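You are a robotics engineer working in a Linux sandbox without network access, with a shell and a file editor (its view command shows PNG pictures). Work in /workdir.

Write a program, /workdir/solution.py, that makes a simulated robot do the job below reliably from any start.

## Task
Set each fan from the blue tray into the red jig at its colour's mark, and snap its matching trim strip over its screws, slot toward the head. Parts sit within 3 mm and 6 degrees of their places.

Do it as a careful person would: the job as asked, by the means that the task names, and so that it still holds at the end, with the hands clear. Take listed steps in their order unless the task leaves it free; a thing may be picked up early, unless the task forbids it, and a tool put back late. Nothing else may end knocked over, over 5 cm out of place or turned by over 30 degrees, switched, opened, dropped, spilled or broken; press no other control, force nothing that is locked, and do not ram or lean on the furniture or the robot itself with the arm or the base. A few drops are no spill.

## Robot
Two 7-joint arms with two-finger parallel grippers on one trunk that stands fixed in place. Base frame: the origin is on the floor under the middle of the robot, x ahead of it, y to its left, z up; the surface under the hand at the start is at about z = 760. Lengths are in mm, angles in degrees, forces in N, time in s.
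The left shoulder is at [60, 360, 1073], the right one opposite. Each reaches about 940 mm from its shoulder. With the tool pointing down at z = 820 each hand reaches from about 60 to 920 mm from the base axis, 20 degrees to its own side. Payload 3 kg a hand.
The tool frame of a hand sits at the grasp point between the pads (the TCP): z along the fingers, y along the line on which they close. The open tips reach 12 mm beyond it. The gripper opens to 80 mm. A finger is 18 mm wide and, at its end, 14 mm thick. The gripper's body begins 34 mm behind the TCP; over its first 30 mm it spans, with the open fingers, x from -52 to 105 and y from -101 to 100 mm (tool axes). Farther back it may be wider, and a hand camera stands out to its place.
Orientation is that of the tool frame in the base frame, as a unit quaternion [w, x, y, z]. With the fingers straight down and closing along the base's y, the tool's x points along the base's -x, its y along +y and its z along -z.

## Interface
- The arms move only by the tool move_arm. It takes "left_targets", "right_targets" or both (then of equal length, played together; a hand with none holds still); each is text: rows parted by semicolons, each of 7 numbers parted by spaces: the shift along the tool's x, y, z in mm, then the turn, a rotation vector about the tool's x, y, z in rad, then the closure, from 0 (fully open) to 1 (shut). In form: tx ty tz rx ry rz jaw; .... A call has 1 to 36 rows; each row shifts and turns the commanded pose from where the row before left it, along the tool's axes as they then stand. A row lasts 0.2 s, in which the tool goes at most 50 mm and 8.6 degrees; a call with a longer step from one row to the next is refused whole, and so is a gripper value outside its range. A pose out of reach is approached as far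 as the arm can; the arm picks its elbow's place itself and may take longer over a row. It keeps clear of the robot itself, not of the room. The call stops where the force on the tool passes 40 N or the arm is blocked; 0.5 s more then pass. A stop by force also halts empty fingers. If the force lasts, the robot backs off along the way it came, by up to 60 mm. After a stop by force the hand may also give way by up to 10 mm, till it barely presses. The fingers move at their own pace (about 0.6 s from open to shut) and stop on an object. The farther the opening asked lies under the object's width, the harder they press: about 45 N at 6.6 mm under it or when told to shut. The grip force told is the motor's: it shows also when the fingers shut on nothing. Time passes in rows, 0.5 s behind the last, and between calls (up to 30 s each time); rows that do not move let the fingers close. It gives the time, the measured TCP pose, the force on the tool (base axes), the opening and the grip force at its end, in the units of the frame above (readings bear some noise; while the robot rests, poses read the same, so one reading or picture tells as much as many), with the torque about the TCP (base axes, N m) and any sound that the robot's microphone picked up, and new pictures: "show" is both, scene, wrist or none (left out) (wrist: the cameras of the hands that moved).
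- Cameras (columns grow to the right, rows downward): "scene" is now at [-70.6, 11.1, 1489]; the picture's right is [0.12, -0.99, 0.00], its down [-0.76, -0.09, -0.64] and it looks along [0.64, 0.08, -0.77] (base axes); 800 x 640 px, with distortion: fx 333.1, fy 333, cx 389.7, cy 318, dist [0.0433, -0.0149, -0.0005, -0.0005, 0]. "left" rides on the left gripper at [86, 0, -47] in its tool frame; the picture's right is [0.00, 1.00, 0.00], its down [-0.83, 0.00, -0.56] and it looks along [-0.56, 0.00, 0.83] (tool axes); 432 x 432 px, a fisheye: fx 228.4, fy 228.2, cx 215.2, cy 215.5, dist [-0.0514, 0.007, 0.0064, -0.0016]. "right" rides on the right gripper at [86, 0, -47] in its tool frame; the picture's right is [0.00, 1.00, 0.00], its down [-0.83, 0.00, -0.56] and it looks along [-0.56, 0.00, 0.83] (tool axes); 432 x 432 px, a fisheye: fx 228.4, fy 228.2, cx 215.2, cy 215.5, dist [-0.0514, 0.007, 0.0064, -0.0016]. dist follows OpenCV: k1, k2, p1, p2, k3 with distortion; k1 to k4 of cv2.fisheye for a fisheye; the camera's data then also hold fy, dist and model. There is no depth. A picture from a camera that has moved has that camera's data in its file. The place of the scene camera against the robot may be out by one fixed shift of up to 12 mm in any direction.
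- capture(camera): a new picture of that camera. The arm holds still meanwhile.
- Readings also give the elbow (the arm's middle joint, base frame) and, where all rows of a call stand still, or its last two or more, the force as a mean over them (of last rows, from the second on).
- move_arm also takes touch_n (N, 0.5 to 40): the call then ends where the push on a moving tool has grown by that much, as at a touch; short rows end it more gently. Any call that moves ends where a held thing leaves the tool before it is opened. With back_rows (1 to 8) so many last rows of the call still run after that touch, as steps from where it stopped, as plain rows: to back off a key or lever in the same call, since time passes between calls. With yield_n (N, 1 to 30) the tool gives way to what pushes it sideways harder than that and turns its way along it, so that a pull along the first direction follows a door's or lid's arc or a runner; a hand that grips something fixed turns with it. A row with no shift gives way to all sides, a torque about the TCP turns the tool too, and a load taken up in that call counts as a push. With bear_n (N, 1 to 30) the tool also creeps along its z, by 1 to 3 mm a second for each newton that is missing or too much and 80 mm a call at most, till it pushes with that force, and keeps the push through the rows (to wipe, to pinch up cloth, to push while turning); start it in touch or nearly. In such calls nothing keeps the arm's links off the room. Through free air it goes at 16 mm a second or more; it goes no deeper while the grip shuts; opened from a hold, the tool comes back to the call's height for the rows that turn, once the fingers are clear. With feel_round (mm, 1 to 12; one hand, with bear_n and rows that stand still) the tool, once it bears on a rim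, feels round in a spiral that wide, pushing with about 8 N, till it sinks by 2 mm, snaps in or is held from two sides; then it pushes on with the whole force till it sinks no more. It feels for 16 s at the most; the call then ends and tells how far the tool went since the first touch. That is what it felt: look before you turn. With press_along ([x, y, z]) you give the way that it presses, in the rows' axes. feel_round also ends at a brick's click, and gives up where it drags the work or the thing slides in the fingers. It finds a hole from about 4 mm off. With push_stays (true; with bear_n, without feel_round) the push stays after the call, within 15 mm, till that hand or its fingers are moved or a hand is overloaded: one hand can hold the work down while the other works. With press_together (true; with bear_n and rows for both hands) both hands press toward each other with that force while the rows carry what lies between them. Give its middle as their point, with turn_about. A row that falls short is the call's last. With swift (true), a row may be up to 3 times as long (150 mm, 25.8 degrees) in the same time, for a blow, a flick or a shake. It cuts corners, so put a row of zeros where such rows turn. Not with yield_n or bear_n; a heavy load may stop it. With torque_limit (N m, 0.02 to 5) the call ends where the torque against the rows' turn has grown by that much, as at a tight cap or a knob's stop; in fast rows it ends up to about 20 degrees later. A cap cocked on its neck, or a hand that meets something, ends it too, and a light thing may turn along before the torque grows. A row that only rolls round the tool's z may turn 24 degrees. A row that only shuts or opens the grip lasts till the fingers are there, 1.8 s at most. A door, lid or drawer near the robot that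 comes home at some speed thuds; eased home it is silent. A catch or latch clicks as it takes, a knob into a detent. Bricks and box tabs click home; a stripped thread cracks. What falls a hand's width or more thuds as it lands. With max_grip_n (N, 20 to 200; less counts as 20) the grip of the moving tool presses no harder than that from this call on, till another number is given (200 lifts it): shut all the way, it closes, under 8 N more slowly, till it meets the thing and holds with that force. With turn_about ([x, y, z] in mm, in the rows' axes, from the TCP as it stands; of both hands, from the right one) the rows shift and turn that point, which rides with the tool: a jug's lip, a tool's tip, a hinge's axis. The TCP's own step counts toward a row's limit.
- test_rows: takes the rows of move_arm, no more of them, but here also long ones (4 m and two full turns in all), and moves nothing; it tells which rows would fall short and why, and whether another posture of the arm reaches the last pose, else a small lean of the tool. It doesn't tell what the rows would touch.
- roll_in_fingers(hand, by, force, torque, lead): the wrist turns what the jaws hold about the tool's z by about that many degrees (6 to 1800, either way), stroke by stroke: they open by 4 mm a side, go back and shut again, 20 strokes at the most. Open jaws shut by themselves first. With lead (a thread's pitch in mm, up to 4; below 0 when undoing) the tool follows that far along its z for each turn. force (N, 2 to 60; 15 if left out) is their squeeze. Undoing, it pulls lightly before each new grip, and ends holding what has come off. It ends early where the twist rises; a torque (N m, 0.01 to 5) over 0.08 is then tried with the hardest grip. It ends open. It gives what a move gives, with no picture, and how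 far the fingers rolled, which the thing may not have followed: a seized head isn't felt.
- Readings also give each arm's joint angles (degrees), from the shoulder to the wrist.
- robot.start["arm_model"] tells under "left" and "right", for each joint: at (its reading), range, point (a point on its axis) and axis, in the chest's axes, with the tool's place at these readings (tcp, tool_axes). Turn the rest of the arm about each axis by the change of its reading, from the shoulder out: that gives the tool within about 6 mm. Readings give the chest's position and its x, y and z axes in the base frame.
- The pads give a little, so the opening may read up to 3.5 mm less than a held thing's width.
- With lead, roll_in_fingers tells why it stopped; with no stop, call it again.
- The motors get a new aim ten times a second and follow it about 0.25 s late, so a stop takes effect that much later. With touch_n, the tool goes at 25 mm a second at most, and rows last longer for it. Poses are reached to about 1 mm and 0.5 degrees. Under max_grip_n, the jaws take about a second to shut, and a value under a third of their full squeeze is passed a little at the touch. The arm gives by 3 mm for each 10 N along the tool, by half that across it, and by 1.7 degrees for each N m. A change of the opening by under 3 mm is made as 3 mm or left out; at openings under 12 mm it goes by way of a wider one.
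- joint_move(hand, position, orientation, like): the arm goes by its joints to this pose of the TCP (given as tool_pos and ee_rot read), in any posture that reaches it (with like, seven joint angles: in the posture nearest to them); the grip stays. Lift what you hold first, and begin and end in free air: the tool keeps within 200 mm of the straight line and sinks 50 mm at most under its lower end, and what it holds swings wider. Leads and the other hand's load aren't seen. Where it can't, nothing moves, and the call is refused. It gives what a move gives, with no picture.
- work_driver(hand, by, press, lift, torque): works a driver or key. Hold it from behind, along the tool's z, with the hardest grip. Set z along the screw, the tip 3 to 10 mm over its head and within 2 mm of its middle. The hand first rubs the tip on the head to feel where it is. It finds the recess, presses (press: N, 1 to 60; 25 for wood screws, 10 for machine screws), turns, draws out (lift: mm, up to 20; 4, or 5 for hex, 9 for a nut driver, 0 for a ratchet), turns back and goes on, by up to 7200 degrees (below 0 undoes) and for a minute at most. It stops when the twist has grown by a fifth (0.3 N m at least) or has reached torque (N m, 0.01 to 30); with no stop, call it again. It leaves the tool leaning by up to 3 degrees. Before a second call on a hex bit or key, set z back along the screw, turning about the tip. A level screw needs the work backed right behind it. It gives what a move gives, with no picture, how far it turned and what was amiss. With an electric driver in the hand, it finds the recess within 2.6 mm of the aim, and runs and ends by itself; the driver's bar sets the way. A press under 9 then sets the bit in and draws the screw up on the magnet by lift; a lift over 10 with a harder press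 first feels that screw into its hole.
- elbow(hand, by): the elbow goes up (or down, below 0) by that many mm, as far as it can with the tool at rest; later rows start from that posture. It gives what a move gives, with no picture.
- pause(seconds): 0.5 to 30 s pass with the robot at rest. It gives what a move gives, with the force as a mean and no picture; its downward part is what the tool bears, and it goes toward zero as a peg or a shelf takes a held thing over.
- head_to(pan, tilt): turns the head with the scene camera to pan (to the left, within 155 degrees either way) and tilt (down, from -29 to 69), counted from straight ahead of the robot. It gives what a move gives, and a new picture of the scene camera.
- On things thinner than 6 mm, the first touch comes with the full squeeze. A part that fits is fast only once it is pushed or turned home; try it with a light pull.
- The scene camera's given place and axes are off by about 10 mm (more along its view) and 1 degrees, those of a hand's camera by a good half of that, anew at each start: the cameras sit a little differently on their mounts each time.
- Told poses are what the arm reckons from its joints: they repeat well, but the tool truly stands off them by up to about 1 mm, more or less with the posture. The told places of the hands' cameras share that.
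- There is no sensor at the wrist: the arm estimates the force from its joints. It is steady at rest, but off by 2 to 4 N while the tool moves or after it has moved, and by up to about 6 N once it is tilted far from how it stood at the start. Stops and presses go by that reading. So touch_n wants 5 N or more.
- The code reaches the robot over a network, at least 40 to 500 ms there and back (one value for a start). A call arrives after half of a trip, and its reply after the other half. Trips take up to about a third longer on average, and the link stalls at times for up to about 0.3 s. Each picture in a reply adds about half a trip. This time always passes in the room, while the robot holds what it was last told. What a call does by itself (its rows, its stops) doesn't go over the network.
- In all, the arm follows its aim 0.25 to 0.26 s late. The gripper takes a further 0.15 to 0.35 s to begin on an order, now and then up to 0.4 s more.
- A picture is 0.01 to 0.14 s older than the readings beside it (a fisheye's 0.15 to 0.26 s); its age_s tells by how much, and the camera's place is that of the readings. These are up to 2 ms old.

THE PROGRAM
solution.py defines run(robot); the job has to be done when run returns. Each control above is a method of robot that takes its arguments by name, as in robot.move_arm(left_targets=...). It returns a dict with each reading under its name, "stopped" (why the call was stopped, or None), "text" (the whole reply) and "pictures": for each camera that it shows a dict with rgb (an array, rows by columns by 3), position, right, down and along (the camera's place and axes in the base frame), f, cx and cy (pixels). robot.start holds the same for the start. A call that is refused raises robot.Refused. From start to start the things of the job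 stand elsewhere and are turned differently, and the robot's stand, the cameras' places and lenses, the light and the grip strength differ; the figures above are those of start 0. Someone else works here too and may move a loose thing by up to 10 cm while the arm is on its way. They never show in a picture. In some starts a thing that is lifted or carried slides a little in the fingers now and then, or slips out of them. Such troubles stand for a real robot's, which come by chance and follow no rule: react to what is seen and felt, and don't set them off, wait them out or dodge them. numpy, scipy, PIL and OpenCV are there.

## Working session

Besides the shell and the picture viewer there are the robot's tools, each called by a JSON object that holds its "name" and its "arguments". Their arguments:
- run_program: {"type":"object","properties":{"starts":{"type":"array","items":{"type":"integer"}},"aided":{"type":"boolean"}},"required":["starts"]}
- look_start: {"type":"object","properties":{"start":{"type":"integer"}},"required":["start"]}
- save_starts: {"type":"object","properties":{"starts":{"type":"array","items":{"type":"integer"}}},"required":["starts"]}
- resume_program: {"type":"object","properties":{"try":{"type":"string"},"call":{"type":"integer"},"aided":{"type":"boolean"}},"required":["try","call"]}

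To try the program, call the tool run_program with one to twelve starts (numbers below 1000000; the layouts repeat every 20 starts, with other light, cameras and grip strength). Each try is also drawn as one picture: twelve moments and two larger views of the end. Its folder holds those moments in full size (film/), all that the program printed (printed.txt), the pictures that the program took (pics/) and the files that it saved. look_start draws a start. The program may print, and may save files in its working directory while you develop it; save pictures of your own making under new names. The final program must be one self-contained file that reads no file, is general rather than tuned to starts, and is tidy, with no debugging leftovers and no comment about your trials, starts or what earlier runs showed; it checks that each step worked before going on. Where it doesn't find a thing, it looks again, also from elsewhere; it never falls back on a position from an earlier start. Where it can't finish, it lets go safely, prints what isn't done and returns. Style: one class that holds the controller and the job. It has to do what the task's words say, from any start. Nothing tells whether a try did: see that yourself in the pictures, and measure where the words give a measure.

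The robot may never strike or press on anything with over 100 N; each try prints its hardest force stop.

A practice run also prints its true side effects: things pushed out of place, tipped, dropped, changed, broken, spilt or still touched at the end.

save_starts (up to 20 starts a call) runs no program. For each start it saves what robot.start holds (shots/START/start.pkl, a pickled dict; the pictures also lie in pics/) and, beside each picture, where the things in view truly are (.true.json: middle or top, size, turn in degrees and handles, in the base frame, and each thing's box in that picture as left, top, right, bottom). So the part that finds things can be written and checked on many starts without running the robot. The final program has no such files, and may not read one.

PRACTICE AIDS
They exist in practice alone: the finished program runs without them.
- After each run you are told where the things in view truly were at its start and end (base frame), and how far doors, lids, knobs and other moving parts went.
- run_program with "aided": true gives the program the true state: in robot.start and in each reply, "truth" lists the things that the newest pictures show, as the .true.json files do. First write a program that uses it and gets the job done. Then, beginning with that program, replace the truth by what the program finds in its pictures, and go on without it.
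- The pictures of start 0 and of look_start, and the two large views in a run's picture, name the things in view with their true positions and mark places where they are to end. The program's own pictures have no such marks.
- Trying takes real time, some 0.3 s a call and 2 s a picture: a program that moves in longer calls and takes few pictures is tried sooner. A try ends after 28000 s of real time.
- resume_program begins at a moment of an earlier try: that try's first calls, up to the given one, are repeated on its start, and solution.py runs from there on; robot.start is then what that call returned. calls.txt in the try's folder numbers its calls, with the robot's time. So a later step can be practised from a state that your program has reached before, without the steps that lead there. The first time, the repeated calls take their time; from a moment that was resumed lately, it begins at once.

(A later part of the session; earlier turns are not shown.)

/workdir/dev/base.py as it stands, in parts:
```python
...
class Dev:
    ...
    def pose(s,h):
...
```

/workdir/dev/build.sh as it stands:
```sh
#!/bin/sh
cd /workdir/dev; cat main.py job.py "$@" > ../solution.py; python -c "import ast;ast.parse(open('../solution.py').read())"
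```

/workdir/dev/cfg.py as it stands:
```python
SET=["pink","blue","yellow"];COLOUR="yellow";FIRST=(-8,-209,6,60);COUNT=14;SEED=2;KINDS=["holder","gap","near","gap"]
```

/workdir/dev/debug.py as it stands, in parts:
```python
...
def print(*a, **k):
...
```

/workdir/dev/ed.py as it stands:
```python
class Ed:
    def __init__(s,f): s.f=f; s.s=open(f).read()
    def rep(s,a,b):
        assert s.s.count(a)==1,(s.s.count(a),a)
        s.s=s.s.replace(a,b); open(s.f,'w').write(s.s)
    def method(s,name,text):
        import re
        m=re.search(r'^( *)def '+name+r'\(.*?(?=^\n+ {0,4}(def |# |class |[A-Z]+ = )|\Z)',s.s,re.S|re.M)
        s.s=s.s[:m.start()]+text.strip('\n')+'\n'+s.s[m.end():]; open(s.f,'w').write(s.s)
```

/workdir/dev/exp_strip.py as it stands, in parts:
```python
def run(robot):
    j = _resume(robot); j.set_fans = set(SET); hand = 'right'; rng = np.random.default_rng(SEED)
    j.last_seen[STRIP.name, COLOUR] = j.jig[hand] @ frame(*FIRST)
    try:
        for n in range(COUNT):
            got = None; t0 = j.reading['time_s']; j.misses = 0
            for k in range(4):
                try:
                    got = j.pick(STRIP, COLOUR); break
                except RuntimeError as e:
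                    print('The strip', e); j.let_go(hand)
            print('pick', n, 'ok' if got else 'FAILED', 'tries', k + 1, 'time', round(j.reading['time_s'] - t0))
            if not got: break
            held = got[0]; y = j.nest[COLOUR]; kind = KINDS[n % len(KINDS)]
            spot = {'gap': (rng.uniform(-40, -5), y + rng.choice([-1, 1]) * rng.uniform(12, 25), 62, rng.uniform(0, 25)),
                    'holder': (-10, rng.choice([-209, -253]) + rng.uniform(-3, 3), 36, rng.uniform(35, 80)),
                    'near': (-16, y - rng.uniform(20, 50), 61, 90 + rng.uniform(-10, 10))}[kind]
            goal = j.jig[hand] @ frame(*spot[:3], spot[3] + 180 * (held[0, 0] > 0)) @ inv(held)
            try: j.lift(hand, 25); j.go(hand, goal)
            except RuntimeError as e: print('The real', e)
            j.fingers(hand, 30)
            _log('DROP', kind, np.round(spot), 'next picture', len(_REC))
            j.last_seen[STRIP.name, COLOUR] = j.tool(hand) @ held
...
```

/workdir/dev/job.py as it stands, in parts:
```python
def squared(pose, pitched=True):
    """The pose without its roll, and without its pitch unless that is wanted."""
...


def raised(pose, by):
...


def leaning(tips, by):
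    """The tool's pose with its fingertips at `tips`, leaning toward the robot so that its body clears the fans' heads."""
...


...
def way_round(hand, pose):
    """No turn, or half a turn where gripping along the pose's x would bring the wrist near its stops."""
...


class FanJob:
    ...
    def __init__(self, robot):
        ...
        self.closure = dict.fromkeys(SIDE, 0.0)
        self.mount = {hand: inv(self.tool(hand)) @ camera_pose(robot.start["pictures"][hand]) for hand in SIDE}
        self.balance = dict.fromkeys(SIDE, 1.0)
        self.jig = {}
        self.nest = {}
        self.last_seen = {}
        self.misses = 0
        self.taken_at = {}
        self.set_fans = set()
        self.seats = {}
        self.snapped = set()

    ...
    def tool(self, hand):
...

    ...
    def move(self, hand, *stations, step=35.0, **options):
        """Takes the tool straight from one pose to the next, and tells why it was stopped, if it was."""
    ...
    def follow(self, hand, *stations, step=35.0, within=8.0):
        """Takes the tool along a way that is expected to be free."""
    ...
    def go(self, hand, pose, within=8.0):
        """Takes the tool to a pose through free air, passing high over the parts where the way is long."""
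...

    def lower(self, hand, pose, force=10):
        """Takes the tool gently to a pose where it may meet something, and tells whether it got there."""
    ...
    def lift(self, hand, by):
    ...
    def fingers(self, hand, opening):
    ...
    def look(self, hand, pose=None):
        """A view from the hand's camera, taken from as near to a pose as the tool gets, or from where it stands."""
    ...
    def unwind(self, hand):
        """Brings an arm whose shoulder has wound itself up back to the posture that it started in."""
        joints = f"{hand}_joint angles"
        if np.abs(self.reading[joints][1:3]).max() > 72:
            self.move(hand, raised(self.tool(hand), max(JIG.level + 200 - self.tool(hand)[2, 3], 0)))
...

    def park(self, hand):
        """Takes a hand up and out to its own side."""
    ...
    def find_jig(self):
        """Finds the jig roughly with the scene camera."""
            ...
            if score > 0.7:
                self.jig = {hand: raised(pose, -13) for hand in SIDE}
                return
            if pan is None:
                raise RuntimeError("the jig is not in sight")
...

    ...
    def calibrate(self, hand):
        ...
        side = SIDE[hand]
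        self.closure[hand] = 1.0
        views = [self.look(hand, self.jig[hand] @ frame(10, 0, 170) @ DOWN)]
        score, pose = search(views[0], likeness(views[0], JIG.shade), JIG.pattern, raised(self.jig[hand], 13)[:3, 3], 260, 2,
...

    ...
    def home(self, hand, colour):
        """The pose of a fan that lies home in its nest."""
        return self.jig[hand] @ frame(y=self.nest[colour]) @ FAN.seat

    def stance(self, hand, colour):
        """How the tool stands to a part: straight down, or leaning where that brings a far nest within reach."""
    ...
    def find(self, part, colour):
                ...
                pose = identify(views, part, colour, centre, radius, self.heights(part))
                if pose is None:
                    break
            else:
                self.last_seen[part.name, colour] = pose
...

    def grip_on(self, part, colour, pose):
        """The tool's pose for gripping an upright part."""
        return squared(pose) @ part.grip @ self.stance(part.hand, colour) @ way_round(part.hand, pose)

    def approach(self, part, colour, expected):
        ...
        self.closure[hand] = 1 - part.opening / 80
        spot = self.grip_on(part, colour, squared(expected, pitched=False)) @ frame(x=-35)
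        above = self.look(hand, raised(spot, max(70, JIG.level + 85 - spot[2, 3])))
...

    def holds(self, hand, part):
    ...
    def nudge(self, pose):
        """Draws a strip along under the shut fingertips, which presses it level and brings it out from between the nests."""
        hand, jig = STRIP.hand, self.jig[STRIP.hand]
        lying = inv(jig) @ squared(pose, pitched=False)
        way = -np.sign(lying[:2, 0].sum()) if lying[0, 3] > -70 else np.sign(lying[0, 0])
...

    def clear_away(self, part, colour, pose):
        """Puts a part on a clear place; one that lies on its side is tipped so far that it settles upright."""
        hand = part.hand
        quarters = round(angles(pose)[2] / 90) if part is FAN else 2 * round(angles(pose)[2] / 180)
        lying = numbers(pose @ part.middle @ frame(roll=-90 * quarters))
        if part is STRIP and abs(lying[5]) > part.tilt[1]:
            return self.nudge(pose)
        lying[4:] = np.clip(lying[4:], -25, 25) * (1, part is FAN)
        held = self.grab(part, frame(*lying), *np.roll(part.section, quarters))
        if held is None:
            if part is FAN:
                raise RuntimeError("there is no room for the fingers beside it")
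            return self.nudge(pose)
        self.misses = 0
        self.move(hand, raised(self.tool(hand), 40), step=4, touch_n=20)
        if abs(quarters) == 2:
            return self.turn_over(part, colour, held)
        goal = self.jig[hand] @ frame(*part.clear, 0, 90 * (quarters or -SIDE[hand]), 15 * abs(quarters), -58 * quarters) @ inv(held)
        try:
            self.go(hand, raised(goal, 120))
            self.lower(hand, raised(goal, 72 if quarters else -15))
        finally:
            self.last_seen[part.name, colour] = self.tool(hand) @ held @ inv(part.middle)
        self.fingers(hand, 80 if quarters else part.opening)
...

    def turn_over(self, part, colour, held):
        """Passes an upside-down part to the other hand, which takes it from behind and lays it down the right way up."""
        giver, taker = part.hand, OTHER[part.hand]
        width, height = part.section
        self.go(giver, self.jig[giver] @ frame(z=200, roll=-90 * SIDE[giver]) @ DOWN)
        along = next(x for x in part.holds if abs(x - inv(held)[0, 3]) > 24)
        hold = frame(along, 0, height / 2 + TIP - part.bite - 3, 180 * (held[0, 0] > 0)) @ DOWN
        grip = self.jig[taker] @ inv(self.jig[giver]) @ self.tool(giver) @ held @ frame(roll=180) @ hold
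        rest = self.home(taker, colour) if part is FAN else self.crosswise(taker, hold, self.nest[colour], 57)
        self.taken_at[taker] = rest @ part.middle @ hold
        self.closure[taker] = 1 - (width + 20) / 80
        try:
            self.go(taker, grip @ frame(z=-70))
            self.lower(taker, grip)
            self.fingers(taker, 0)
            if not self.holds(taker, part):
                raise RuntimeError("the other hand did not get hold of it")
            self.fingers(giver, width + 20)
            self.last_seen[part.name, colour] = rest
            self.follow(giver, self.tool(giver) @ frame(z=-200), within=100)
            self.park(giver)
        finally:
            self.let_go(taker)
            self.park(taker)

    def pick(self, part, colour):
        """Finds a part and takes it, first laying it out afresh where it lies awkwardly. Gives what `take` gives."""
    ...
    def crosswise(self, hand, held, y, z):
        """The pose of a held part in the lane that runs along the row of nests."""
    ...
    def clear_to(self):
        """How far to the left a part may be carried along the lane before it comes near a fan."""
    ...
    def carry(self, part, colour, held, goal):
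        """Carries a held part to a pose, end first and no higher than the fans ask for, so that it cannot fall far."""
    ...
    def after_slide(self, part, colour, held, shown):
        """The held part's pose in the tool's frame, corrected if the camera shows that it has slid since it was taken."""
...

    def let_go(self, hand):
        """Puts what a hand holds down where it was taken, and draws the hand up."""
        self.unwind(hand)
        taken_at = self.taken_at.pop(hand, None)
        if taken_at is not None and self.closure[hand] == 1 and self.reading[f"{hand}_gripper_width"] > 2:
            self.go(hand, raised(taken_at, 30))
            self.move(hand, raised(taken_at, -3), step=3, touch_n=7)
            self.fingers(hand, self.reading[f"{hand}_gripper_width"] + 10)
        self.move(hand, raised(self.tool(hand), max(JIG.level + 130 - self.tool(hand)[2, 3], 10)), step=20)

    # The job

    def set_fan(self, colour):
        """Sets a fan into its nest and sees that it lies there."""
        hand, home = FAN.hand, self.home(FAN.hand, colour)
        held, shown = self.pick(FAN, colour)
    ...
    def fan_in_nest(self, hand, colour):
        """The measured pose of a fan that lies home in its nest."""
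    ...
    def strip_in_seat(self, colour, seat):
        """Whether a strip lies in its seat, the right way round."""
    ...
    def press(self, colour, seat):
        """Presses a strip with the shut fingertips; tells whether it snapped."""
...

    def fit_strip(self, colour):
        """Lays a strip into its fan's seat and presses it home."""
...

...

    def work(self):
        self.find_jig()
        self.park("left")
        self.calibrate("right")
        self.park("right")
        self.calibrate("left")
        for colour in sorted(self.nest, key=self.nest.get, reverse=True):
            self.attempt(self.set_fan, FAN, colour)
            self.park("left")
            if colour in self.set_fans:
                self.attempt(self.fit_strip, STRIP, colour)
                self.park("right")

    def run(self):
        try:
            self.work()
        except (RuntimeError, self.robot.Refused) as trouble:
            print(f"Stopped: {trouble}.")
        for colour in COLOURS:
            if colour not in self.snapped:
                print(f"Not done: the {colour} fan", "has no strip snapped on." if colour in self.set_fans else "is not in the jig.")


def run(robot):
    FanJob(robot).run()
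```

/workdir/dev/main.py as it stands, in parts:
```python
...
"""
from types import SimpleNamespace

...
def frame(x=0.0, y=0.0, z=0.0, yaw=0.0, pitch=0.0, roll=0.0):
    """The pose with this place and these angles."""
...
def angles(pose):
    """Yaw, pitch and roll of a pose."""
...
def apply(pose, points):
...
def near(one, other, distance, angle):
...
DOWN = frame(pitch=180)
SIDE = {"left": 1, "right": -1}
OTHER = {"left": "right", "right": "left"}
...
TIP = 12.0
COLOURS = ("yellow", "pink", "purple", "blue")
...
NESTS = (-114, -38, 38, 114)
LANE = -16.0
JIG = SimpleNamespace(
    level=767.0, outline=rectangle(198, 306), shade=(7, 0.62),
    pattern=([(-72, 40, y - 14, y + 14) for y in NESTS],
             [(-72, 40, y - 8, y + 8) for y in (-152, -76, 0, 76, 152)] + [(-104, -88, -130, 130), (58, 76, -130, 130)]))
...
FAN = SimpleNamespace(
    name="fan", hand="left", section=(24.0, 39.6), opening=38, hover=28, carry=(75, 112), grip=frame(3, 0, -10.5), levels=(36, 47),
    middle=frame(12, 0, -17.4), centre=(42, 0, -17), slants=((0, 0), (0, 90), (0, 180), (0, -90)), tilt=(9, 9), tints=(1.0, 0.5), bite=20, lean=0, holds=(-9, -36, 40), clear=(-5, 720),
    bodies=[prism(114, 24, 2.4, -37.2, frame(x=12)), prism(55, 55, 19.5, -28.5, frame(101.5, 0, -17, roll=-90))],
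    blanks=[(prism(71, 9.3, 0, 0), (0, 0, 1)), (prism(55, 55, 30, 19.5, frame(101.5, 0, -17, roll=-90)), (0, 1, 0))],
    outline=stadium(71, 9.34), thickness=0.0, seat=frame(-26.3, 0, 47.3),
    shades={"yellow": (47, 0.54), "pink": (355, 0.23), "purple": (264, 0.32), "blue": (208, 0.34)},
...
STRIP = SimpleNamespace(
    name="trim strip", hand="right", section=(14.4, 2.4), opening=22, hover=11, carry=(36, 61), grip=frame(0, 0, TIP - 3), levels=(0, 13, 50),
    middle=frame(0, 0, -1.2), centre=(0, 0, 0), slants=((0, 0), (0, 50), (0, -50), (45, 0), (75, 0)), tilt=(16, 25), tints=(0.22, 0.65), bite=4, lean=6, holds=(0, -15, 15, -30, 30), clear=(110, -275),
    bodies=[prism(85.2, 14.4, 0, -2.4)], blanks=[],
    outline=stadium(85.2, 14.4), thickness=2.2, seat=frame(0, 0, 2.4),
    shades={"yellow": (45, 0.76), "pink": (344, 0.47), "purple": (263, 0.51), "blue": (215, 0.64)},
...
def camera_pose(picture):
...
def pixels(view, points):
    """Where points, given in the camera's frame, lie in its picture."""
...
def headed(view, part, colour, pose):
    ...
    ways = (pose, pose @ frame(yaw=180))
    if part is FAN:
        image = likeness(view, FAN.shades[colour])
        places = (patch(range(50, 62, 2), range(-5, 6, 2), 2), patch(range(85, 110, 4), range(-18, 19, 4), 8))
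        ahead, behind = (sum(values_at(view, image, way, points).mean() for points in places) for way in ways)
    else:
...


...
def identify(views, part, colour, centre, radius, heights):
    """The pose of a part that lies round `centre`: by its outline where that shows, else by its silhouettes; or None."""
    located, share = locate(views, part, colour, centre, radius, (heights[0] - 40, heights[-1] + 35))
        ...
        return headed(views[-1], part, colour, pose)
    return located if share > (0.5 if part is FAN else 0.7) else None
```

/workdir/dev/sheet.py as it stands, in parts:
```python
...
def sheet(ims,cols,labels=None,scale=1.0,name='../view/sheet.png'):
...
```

```bash
cd /workdir/dev; python - <<'E'
from ed import *
m=Ed('main.py')
m.rep('''    return located if share > (0.5 if part is FAN else 0.7) else None''','''    return located if part is FAN and share > 0.5 else None''')
m.rep('''    """The pose of a part that lies round `centre`: by its outline where that shows, else by its silhouettes; or None."""''','''    """The pose of a part that lies round `centre`, or None. A fan whose channel is hidden is placed by its silhouettes."""''')
m.rep('''from types import''','''from contextlib import suppress
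from types import''')
j=Ed('job.py')
j.method('squared','''
def levelled(pose, pitch=0, roll=0):
    """The pose with no more than this much pitch and roll."""
    limits = np.array([180, roll, pitch])
    turns = np.clip(Rotation.from_matrix(pose[:3, :3]).as_euler("ZXY", degrees=True), -limits, limits)
    return frame(*pose[:3, 3], turns[0], roll=turns[1]) @ frame(pitch=turns[2])
''')
j.s=j.s.replace('squared(expected, pitched=False)','levelled(expected)').replace('squared(pose, pitched=False)','levelled(pose)').replace('squared(pose)','levelled(pose, 30)')
j.rep('''        self.misses = 0
        self.taken_at = {}
''','''        self.misses = 0
        self.taken_at = {}
        self.stuck = False
''')
j.method('grab','''
    def grab(self, part, lying, width, height):
        """Grips a part where the fingers have room, and tells whether it did; `lying` is its middle, with z about upward."""
        hand, room = part.hand, part.opening - part.section[0]
        slant = inv(frame(*lying[:3, 3])) @ levelled(lying, 25, 25 * (part is FAN)) @ way_round(hand, levelled(lying))
        self.closure[hand] = 1 - (width + room) / 80
        for along in part.holds:
            grip = leaning(frame(*apply(lying, (along, 0, 0))) @ slant @ frame(z=height / 2 - part.bite), part.lean)
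            self.go(hand, grip @ frame(z=-60))
            self.lower(hand, grip)
            if near(self.tool(hand), grip, part.bite / 2, 5):
                self.fingers(hand, 0)
                self.taken_at[hand] = self.tool(hand)
                if self.reading[f"{hand}_gripper_width"] > width - 6:
                    return True
                self.fingers(hand, width + room)
            self.follow(hand, grip @ frame(z=-60))
        return False
''')
j.method('clear_away','''
    def clear_away(self, part, colour, pose):
        """Puts a part on a clear place; a fan that lies on its side is tipped so far that it settles upright."""
        hand = part.hand
        quarters = round(angles(pose)[2] / 90) if part is FAN else 2 * int(pose[2, 2] < -0.5)
        lying = pose @ part.middle @ frame(roll=-90 * quarters)
        askew = part is STRIP and abs(lying[2, 1]) > np.sin(np.radians(part.tilt[1]))
        if askew or not self.grab(part, lying, *np.roll(part.section, quarters)):
            return self.nudge(lying)
        held = inv(self.tool(hand)) @ levelled(lying, 45, 25 * (part is FAN))
        self.misses = 0
        self.move(hand, raised(self.tool(hand), 40), step=4, touch_n=20)
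        if abs(quarters) == 2:
            return self.turn_over(part, colour, held)
        goal = self.jig[hand] @ frame(*part.clear, 0, 90 * (quarters or -SIDE[hand]), 15 * abs(quarters), -58 * quarters) @ inv(held)
        try:
            self.go(hand, raised(goal, 120))
            self.lower(hand, raised(goal, 72 if quarters else -15))
        finally:
            self.last_seen[part.name, colour] = self.tool(hand) @ held @ inv(part.middle)
        self.fingers(hand, 80 if quarters else part.opening)
        self.follow(hand, self.tool(hand) @ frame(z=-70))
'''.replace("            return self.nudge(lying)\n","""            if part is FAN:
                raise RuntimeError("there is no room for the fingers beside it")
            return self.nudge(lying)
"""))
j.method('turn_over','''
    def turn_over(self, part, colour, held):
        """Passes an upside-down part to the other hand, which takes it from behind and lays it where it belongs."""
        giver, taker = part.hand, OTHER[part.hand]
        width, height = part.section
        self.go(giver, self.jig[giver] @ frame(z=200, roll=-90 * SIDE[giver]) @ DOWN)
        along = next(x for x in part.holds if abs(x - inv(held)[0, 3]) > 24)
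        hold = frame(along, 0, height / 2 + TIP - part.bite - 3) @ self.stance(taker, colour) @ frame(yaw=180 * (held[0, 0] > 0))
        grip = self.jig[taker] @ inv(self.jig[giver]) @ self.tool(giver) @ held @ frame(roll=180) @ hold
        rest = self.home(taker, colour) @ part.rest
        self.taken_at[taker] = rest @ part.middle @ hold
        self.closure[taker] = 1 - (width + 20) / 80
        try:
            self.go(taker, grip @ frame(z=-70))
            self.lower(taker, grip)
            self.fingers(taker, 0)
            if not self.holds(taker, part):
                raise RuntimeError("the other hand did not get hold of it")
            self.fingers(giver, width + 20)
            self.last_seen[part.name, colour] = rest
            self.follow(giver, self.tool(giver) @ frame(z=-200), within=100)
            self.park(giver)
        finally:
            self.let_go(taker)
            self.park(taker)
''')
j.method('let_go','''
    def let_go(self, hand):
        """Puts what a hand holds down, if it can where that was taken, and draws the hand up."""
        self.unwind(hand)
        taken_at = self.taken_at.pop(hand, None)
        if taken_at is not None and self.closure[hand] == 1 and self.reading[f"{hand}_gripper_width"] > 2:
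            try:
                self.go(hand, raised(taken_at, 30))
                below = raised(taken_at, -3)
            except RuntimeError:
                below = raised(self.tool(hand), JIG.level + TIP - self.tool(hand)[2, 3])
            self.lower(hand, below, 7)
            self.fingers(hand, self.reading[f"{hand}_gripper_width"] + 10)
        self.move(hand, raised(self.tool(hand), max(JIG.level + 130 - self.tool(hand)[2, 3], 10)), step=20)
''')
j.method('fit_strip','''
    def lay_strip(self, colour, seat):
        """Lays a strip into its fan's seat."""
        hand = STRIP.hand
        held, shown = self.pick(STRIP, colour)
        self.carry(STRIP, colour, held, self.crosswise(hand, held, self.clear_to() - 2, STRIP.carry[0]))
        held = self.after_slide(STRIP, colour, held, shown)
        self.carry(STRIP, colour, held, raised(seat, STRIP.hover))
        self.lower(hand, raised(seat, 2) @ inv(held), 8)
        self.fingers(hand, 20)
        self.lift(hand, 20)
        if not self.strip_in_seat(colour, seat):
            raise RuntimeError("it has not dropped into its seat")

    def fit_strip(self, colour):
        """Lays a strip into its seat, unless it lies there, and presses it home."""
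        self.closure[STRIP.hand] = 1 - STRIP.opening / 80
        if colour not in self.seats:
            self.set_fans.remove(colour)
            self.seats[colour] = self.fan_in_nest(STRIP.hand, colour) @ STRIP.seat
            self.set_fans.add(colour)
        seat, seen = self.seats[colour], self.last_seen.get((STRIP.name, colour))
        if self.stuck or seen is None or not near(seen, seat, 30, 30) or not self.strip_in_seat(colour, seat):
            self.lay_strip(colour, seat)
        self.stuck = not self.press(colour, seat)
        if self.stuck:
            raise RuntimeError("it does not snap")
        self.snapped.add(colour)
''')
j.method('attempt','''
    def attempt(self, hand, what, step, argument):
        """Does a step with one hand, the other out of its way, and tells whether it worked."""
        self.park(OTHER[hand])
        try:
            step(argument)
            return True
        except (RuntimeError, self.robot.Refused) as trouble:
            print(f"The {what}: {trouble}.")
            self.let_go(hand)
            return False

    def assemble(self, colour):
        """Sets one fan and fits its strip, trying again where a step fails."""
        self.misses, self.heard, self.stuck = 0, "", False
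        for _ in range(10):
            if colour not in self.snapped:
                part, step = (STRIP, self.fit_strip) if colour in self.set_fans else (FAN, self.set_fan)
                self.attempt(part.hand, f"{colour} {part.name}", step, colour)
''')
j.method('work','''
    def work(self):
        self.find_jig()
        for hand in ("right", "left"):
            if not any(self.attempt(hand, f"{hand} camera", self.calibrate, hand) for _ in range(3)):
                raise RuntimeError(f"the {hand} camera cannot be calibrated")
        for colour in 2 * sorted(self.nest, key=self.nest.get, reverse=True):
            self.assemble(colour)
        self.park(FAN.hand)
        for colour in sorted(self.snapped, key=self.nest.get):
            if not self.strip_in_seat(colour, self.seats[colour]):
                self.snapped.remove(colour)
''')
j.method('run','''
    def run(self):
        try:
            self.work()
        except (RuntimeError, self.robot.Refused) as trouble:
            print(f"Stopped: {trouble}.")
        for hand in self.jig:
            with suppress(RuntimeError, self.robot.Refused):
                self.let_go(hand)
                self.park(hand)
        for colour in COLOURS:
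            if colour not in self.snapped:
                print(f"Not done: the {colour} fan", "has no strip snapped on." if colour in self.set_fans else "is not in the jig.")
''')
j.rep('''                if pose is None:
                    break
''','''                if pose is None or (inv(self.jig[hand]) @ pose)[0, 3] > MAT_DEPTH:
                    break
''')
m.rep('''LANE = -16.0
''','''LANE = -16.0
MAT_DEPTH = 170.0
''')
m.rep("seat=frame(-26.3, 0, 47.3),","seat=frame(-26.3, 0, 47.3), rest=np.eye(4),")
E
tail -50 job.py
```

```text
            raise RuntimeError("it does not snap")
        self.snapped.add(colour)

    def attempt(self, hand, what, step, argument):
        """Does a step with one hand, the other out of its way, and tells whether it worked."""
        self.park(OTHER[hand])
        try:
            step(argument)
            return True
        except (RuntimeError, self.robot.Refused) as trouble:
            print(f"The {what}: {trouble}.")
            self.let_go(hand)
            return False

    def assemble(self, colour):
        """Sets one fan and fits its strip, trying again where a step fails."""
        self.misses, self.heard, self.stuck = 0, "", False
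        for _ in range(10):
            if colour not in self.snapped:
                part, step = (STRIP, self.fit_strip) if colour in self.set_fans else (FAN, self.set_fan)
                self.attempt(part.hand, f"{colour} {part.name}", step, colour)

    def work(self):
        self.find_jig()
        for hand in ("right", "left"):
            if not any(self.attempt(hand, f"{hand} camera", self.calibrate, hand) for _ in range(3)):
                raise RuntimeError(f"the {hand} camera cannot be calibrated")
        for colour in 2 * sorted(self.nest, key=self.nest.get, reverse=True):
            self.assemble(colour)
        self.park(FAN.hand)
        for colour in sorted(self.snapped, key=self.nest.get):
            if not self.strip_in_seat(colour, self.seats[colour]):
                self.snapped.remove(colour)

    def run(self):
        try:
            self.work()
        except (RuntimeError, self.robot.Refused) as trouble:
            print(f"Stopped: {trouble}.")
        for hand in self.jig:
            with suppress(RuntimeError, self.robot.Refused):
                self.let_go(hand)
                self.park(hand)
        for colour in COLOURS:
            if colour not in self.snapped:
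                print(f"Not done: the {colour} fan", "has no strip snapped on." if colour in self.set_fans else "is not in the jig.")


def run(robot):
    FanJob(robot).run()
```

```bash
cd /workdir/dev; python - <<'E'
from ed import *
m=Ed('main.py')
m.rep("seat=frame(-26.3, 0, 47.3), rest=np.eye(4),","seat=np.eye(4),")
m.rep("LANE = -16.0\n","HOME = frame(-26.3, 0, 47.3)\nLANE = -16.0\n")
j=Ed('job.py')
j.rep("@ part.rest","@ part.seat")
j.rep("@ FAN.seat","@ HOME")
j.rep("if np.abs(self.reading[joints][1:3]).max() > 72:","if any(np.abs(self.reading[joints][1:3]) > (72, 48)):")
j.rep('''        self.mount = {hand: inv(self.tool(hand)) @ camera_pose(robot.start["pictures"][hand]) for hand in SIDE}
''','''        self.told_mount = {hand: inv(self.tool(hand)) @ camera_pose(robot.start["pictures"][hand]) for hand in SIDE}
        self.mount = {}
''')
j.rep('''        self.jig = {}
''','''        self.rough_jig = None
        self.jig = {}
''')
j.rep('''                self.jig = {hand: raised(pose, -13) for hand in SIDE}
                return
''','''                self.rough_jig = raised(pose, -13)
                self.jig = dict.fromkeys(SIDE, self.rough_jig)
                return
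''')
j.rep('''        self.closure[hand] = 1.0
        views = [self.look(hand, self.jig''','''        self.closure[hand], self.mount[hand], self.jig[hand] = 1.0, self.told_mount[hand], self.rough_jig
        views = [self.look(hand, self.jig''')
e=Ed('exp_strip.py')
e.rep("""                try:
                    got = j.pick""","""                try:
                    j.park('left'); got = j.pick""")
E
python state.py 017_start58 > st.py; grep -n " 1281\.\| 128[01]" ../runs/020_start58/calls.txt | tail -2; tail -1 ../runs/020_start58/calls.txt; head -2 ../runs/020_start58/calls.txt; grep -n "picture 61 " -B3 ../runs/020_start58/log.txt | cut -c1-80
```

```text
845:845 1280.7 s move_arm
845 1280.7 s move_arm
1 2.3 s move_arm
2 4.7 s move_arm
282-#229 t=956.0 l let_go<turn_over [-15.6 -22.9 127.4] F=[-0.6, 1.0, -1.3] w=23
283-#230 t=959.4 l  [-82.9 398.8 254.1] F=[-0.1, 1.7, -1.3] w=23.1 err [-0.7 -1.
284-#231 t=962.2 r  [   9.9 -108.7  190.3] F=[0.1, -1.0, 0.9] w=34.2 err [ 1.4 -
285:#232 picture 61 look_down<find<pick
```

```bash
cd /workdir/dev; grep " 959.4 s" ../runs/020_start58/calls.txt; echo 'SET=["pink","blue","yellow"];COLOUR="yellow";FIRST=(-14,-20,40,90);COUNT=12;SEED=3;KINDS=["gap","near","holder","gap"]' > cfg.py; ./build.sh debug.py cfg.py st.py exp_strip.py
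```

```text
580 959.4 s move_arm
```

{"name": "resume_program", "arguments": {"try": "020_start58", "call": 580, "aided": true}}

```text
start 58: the program ran to its end; ended at 2397 s after 826 calls; force stops 9, the hardest at 40 N; side effects: none; picture: runs/021_start58/film.png
truly, at the start (base frame, mm): pink tray fan middle [514.0, 201.0, 789.0], turned 1.0 degrees; blue tray fan middle [511.0, 349.0, 789.0], turned 1.0 degrees; yellow tray fan middle [515.0, 127.0, 789.0], turned 1.0 degrees; purple tray fan middle [512.0, 275.0, 789.0], turned 1.0 degrees; pink trim strip middle [495.0, -353.0, 777.0], turned 0.0 degrees; blue trim strip middle [495.0, -441.0, 777.0], turned 0.0 degrees; yellow trim strip middle [495.0, -309.0, 777.0], turned 0.0 degrees; purple trim strip middle [495.0, -397.0, 777.0], turned 0.0 degrees; carton flap middle [777.0, -210.0, 950.0], turned to -0.0 degrees (shut 0.0, open 150.0); fan tray middle [514.0, 238.0, 767.0], turned -89.0 degrees; trim strip middle [715.0, 215.0, 801.0], turned 0.0 degrees; trim strip middle [715.0, 40.0, 801.0], turned 0.0 degrees; finished hand fan middle [726.0, 215.0, 783.0], turned 0.0 degrees; fan carton middle [780.0, -210.0, 855.0], turned -90.0 degrees; finished hand fan middle [726.0, 40.0, 783.0], turned 0.0 degrees; carton flap middle [832.0, -100.0, 979.0], turned to 125.0 degrees (shut 0.0, open 150.0)
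truly, at the end (base frame, mm): pink tray fan middle [518.0, 14.0, 797.0], turned 0.0 degrees; blue tray fan middle [519.0, -62.0, 797.0], turned 0.0 degrees; yellow tray fan middle [519.0, -138.0, 797.0], turned 0.0 degrees; purple tray fan middle [512.0, 275.0, 789.0], turned 1.0 degrees; pink trim strip middle [477.0, 14.0, 813.0], turned 0.0 degrees; blue trim strip middle [478.0, -62.0, 813.0], turned 0.0 degrees; yellow trim strip middle [491.0, -194.0, 780.0], turned 136.0 degrees; purple trim strip middle [495.0, -397.0, 777.0], turned 0.0 degrees; fan tray middle [514.0, 238.0, 767.0], turned -89.0 degrees; carton flap middle [777.0, -210.0, 950.0], turned to -0.0 degrees (shut 0.0, open 150.0); fan carton middle [780.0, -210.0, 855.0], turned -90.0 degrees; fan carton middle [780.0, -100.0, 855.0], turned -90.0 degrees; batch card middle [720.0, -370.0, 760.0], turned -90.0 degrees; trim strip middle [715.0, 40.0, 801.0], turned 0.0 degrees; finished hand fan middle [726.0, 40.0, 783.0], turned 0.0 degrees; carton flap middle [832.0, -100.0, 979.0], turned to 125.0 degrees (shut 0.0, open 150.0)
truly, parts that move: carton flap turns from 0 (shut) to 150 (open) degrees: -0 at the start, -0 to -0 on the way, -0 at the end; carton flap turns from 0 (shut) to 150 (open) degrees: 125 at the start, 125 to 125 on the way, 125 at the end; carton flap turns from 0 (shut) to 150 (open) degrees: -0 at the start, -0 to 125 on the way, -0 at the end; top pedestal drawer slides from 0 (shut) to 455 (open) mm: 0 at the start, 0 to 0 on the way, 0 at the end; fan head turns from 0 (shut) to 80 (open) degrees: 0 at the start, 0 to 0 on the way, 0 at the end
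pick 0 ok tries 3 time 222
pick 1 ok tries 3 time 309
pick 2 FAILED tries 4 time 890
```

```bash
cd /workdir/dev; python dg.py '021*' v | head -90; grep -n "passed its limit" ../runs/021_start58/log.txt | cut -c1-170
```

```text
== 021_start58
    id 3 -12 -195 4 122 0 -47
      nudge -18 -182 21 F 1 -1 2 stop
      nudge -6 -206 17 F -3 3 7 
    id 9 0 -207 4 112 0 6
      take 0 -207 23 F 2 -2 1 stop
  strip something is in the fingers' way
    id 17 0 -208 5 112 0 7
      take 0 -208 23 F 1 -3 0 stop
  strip something is in the fingers' way
    id 25 0 -207 5 112 0 6
      grab -3 -208 25 F 1 -1 2 stop
      grab 4 -222 22 F 0 -1 1 stop
      grab -9 -193 25 F 0 -2 2 stop
      grab w=13.3
    id 31 110 -274 0 91 0 1
      take w=13.3
  pick 0 ok tries 3 time 222
DROP gap [-37. -60. 62. 15.] 37
    id 40 -10 -83 7 4 0 -1
      take -9 -84 29 F -1 -5 4 stop
  strip something is in the fingers' way
    id 48 -9 -83 7 4 0 -1
      take -9 -84 30 F -1 -5 4 stop
  strip something is in the fingers' way
    id 56 -10 -83 8 4 0 -9
      grab -13 -83 32 F -1 -2 2 stop
      grab -27 -85 27 F 0 -2 0 stop
      grab 2 -83 35 F -2 -2 1 stop
      grab -42 -86 36 F 0 -2 1 stop
      grab 18 -81 36 F 0 -1 1 stop
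      nudge 3 -81 20 F 0 0 2 stop
      nudge -24 -82 20 F 3 -1 9 
    id 62 -37 -84 8 4 0 1
      grab -40 -84 36 F -1 -1 1 stop
      grab -55 -85 36 F 0 0 0 stop
      grab -24 -84 32 F 0 -2 1 stop
      grab -70 -86 36 F -2 -1 2 stop
      grab -10 -82 34 F 0 -1 0 stop
      nudge -24 -81 21 F 0 -3 2 stop
      nudge -52 -80 20 F 2 -1 10 
    id 68 -65 -84 8 4 0 -1
      grab -68 -84 36 F 0 -1 1 stop
      grab -82 -84 35 F -1 0 2 stop
      grab -54 -83 36 F -1 -2 0 stop
      grab w=13.3
    id 74 112 -273 -1 90 0 -3
      take w=13.3
  pick 1 ok tries 3 time 309
DROP near [-16. -80. 61. 99.] 80
    id 83 -19 -87 20 122 -10 9
  strip its place could not be measured
  unwind right [-49, 42, 63, 139, -63, 38, -59] [-8, -21, 17, 149, 7, 52
    id 91 -19 -88 19 122 -10 6
      grab -21 -90 36 F -1 -2 2 stop
      grab -13 -102 34 F 0 -1 0 stop
      grab -28 -77 38 F -1 -2 2 stop
      grab -5 -114 33 F -1 -1 2 stop
      grab -36 -68 58 F -2 -2 2 stop
      nudge -29 -75 38 F 0 -1 2 stop
      nudge -27 -76 38 F -1 -2 2 stop
    id 99 -15 -88 13 121 0 6
      grab -17 -87 24 F -1 0 1 stop
      grab -10 -100 34 F 0 -1 0 stop
      grab -24 -76 24 F -1 -2 2 stop
      grab -1 -113 34 F -2 0 2 stop
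      grab -36 -62 61 F -1 -1 2 stop
      nudge -24 -76 29 F 0 0 2 stop
      nudge -21 -79 29 F -1 -2 1 stop
    id 105 -13 -88 13 122 0 5
      grab -14 -87 24 F 0 -1 1 stop
      grab -7 -100 34 F 0 -1 0 stop
      grab -21 -76 26 F -1 -2 1 stop
      grab 0 -113 34 F -1 -1 1 stop
      grab -34 -62 61 F 0 -2 0 stop
      nudge -21 -76 29 F 0 0 2 stop
      nudge -10 -94 30 F -11 14 7 
    id 111 -12 -89 13 125 0 5
      grab -14 -90 24 F 0 -1 2 stop
      grab -5 -101 34 F 0 -1 1 stop
      grab -22 -78 24 F 0 -2 2 stop
      grab 4 -114 34 F 0 -1 1 stop
      grab -35 -64 61 F 0 -1 2 stop
      nudge -21 -78 29 F 1 0 1 stop
      nudge -10 -93 30 F -1 -1 0 stop
  strip it does not come to lie upright
  unwind right [-35, 18, 51, 145, -40, 22, 15] [-8, -21, 16, 148, 7, 52,
    id 117 -12 -91 13 128 0 6
      grab -14 -90 24 F 0 -1 1 stop
      grab -5 -102 34 F 1 0 1 stop
217:#168 t=1301.5 r grab [-42.5 -85.9  36. ] F=[-0.4, -2.0, 0.7] w=22.2 err [-1.7 -0.2 20.1 -0.1  0.   0. ] stopped in row 12 (right hand): the force on the tool passed i
243:#190 t=1353.7 r grab [-39.7 -83.7  36.4] F=[-0.8, -1.2, 0.6] w=22.0 err [-1.8  0.5 20.  -0.2  0.3 -0.1] stopped in row 13 (right hand): the force on the tool passed i
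246:#193 t=1358.8 r grab [-55.  -85.3  36.3] F=[0.0, -0.5, -0.2] w=22.0 err [-2.1 -0.1 19.8 -0.1 -0.2 -0.1] stopped in row 12 (right hand): the force on the tool passed i
278:#221 t=1422.3 r grab [-68.3 -83.6  35.9] F=[-0.4, -1.4, 0.8] w=22.0 err [-2.5  0.  20.2 -0.1  0.2 -0.1] stopped in row 12 (right hand): the force on the tool passed i
284:#227 t=1433.0 r grab [-53.6 -83.3  36.3] F=[-1.0, -1.6, 0.1] w=22.0 err [-2.8 -0.7 20.5 -0.1  0.1  0.1] stopped in row 12 (right hand): the force on the tool passed i
394:#314 t=1620.8 r nudge<clear_away [-27.1 -76.1  37.8] F=[-0.7, -1.7, 2.4] w=10.0 err [-13.3  22.9   0.4   0.   -0.    0.2] stopped in row 4 (right hand): the force on 
560:#458 t=1942.2 r grab [  -4.7 -103.1   33.8] F=[-0.4, 0.3, 0.8] w=22.0 err [-1.  -0.4 13.4 -0.3 -0.3  0.1] stopped in row 14 (right hand): the force on the tool passed
774:#646 t=2364.2 r grab [  -6.8 -100.4   33.3] F=[-0.5, 0.0, 1.3] w=22.0 err [-2.6  2.2 10.   0.1  0.2 -0.2] stopped in row 15 (right hand): the force on the tool passed
```

```bash
cd /workdir/dev; cat > t_box.py <<'E'
from t_loc import *
def draw(v,boxes,k,c,size):
    im=cv2.resize((255*(np.clip(v.rgb,0,255)/255)**0.6).astype(np.uint8)[c[1]-size:c[1]+size,c[0]-size:c[0]+size],None,fx=k,fy=k,interpolation=cv2.INTER_CUBIC)
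    for x0,x1,y0,y1,z in boxes:
        P=np.vstack([np.linspace(a,b,8) for a,b in zip([(x0,y0,z),(x1,y0,z),(x1,y1,z),(x0,y1,z)],[(x1,y0,z),(x1,y1,z),(x0,y1,z),(x0,y0,z)])])
        u=pixels(v,apply(inv(v.pose)@v.jig,P))
        cv2.polylines(im,[((u-c+size+.5)*k-.5).round().astype(np.int32)],True,(0,255,0))
    return im
B=[]
for y in NESTS: B+=[(-78,46,y-18,y+18,10),(-78,-72,y-18,y+18,23)]+[(a,b,y+s*14-1.7,y+s*14+1.7,23) for a,b in((-72,-43),(10,38)) for s in(-1,1)]
for y in (-209,-253,-297,-341): B+=[(x-2.5,x+2.5,y-4,y+4,11) for x in (-28,12)]
ims=[]
V=views('017_start58',(76,77,78,3))
ims=[draw(V[0],B,4,np.array([250,140]),90),draw(V[1],B,4,np.array([250,130]),90),draw(V[2],B,4,np.array([170,90]),90)]
V=views('017_start56',(48,113,115))
ims+=[draw(V[0],B,2.4,np.array([216,160]),150),draw(V[1],B,4,np.array([200,160]),90),draw(V[2],B,4,np.array([150,130]),90)]
sheet(ims,3,scale=0.85)
E
python t_box.py
```

```text
(no output)
```

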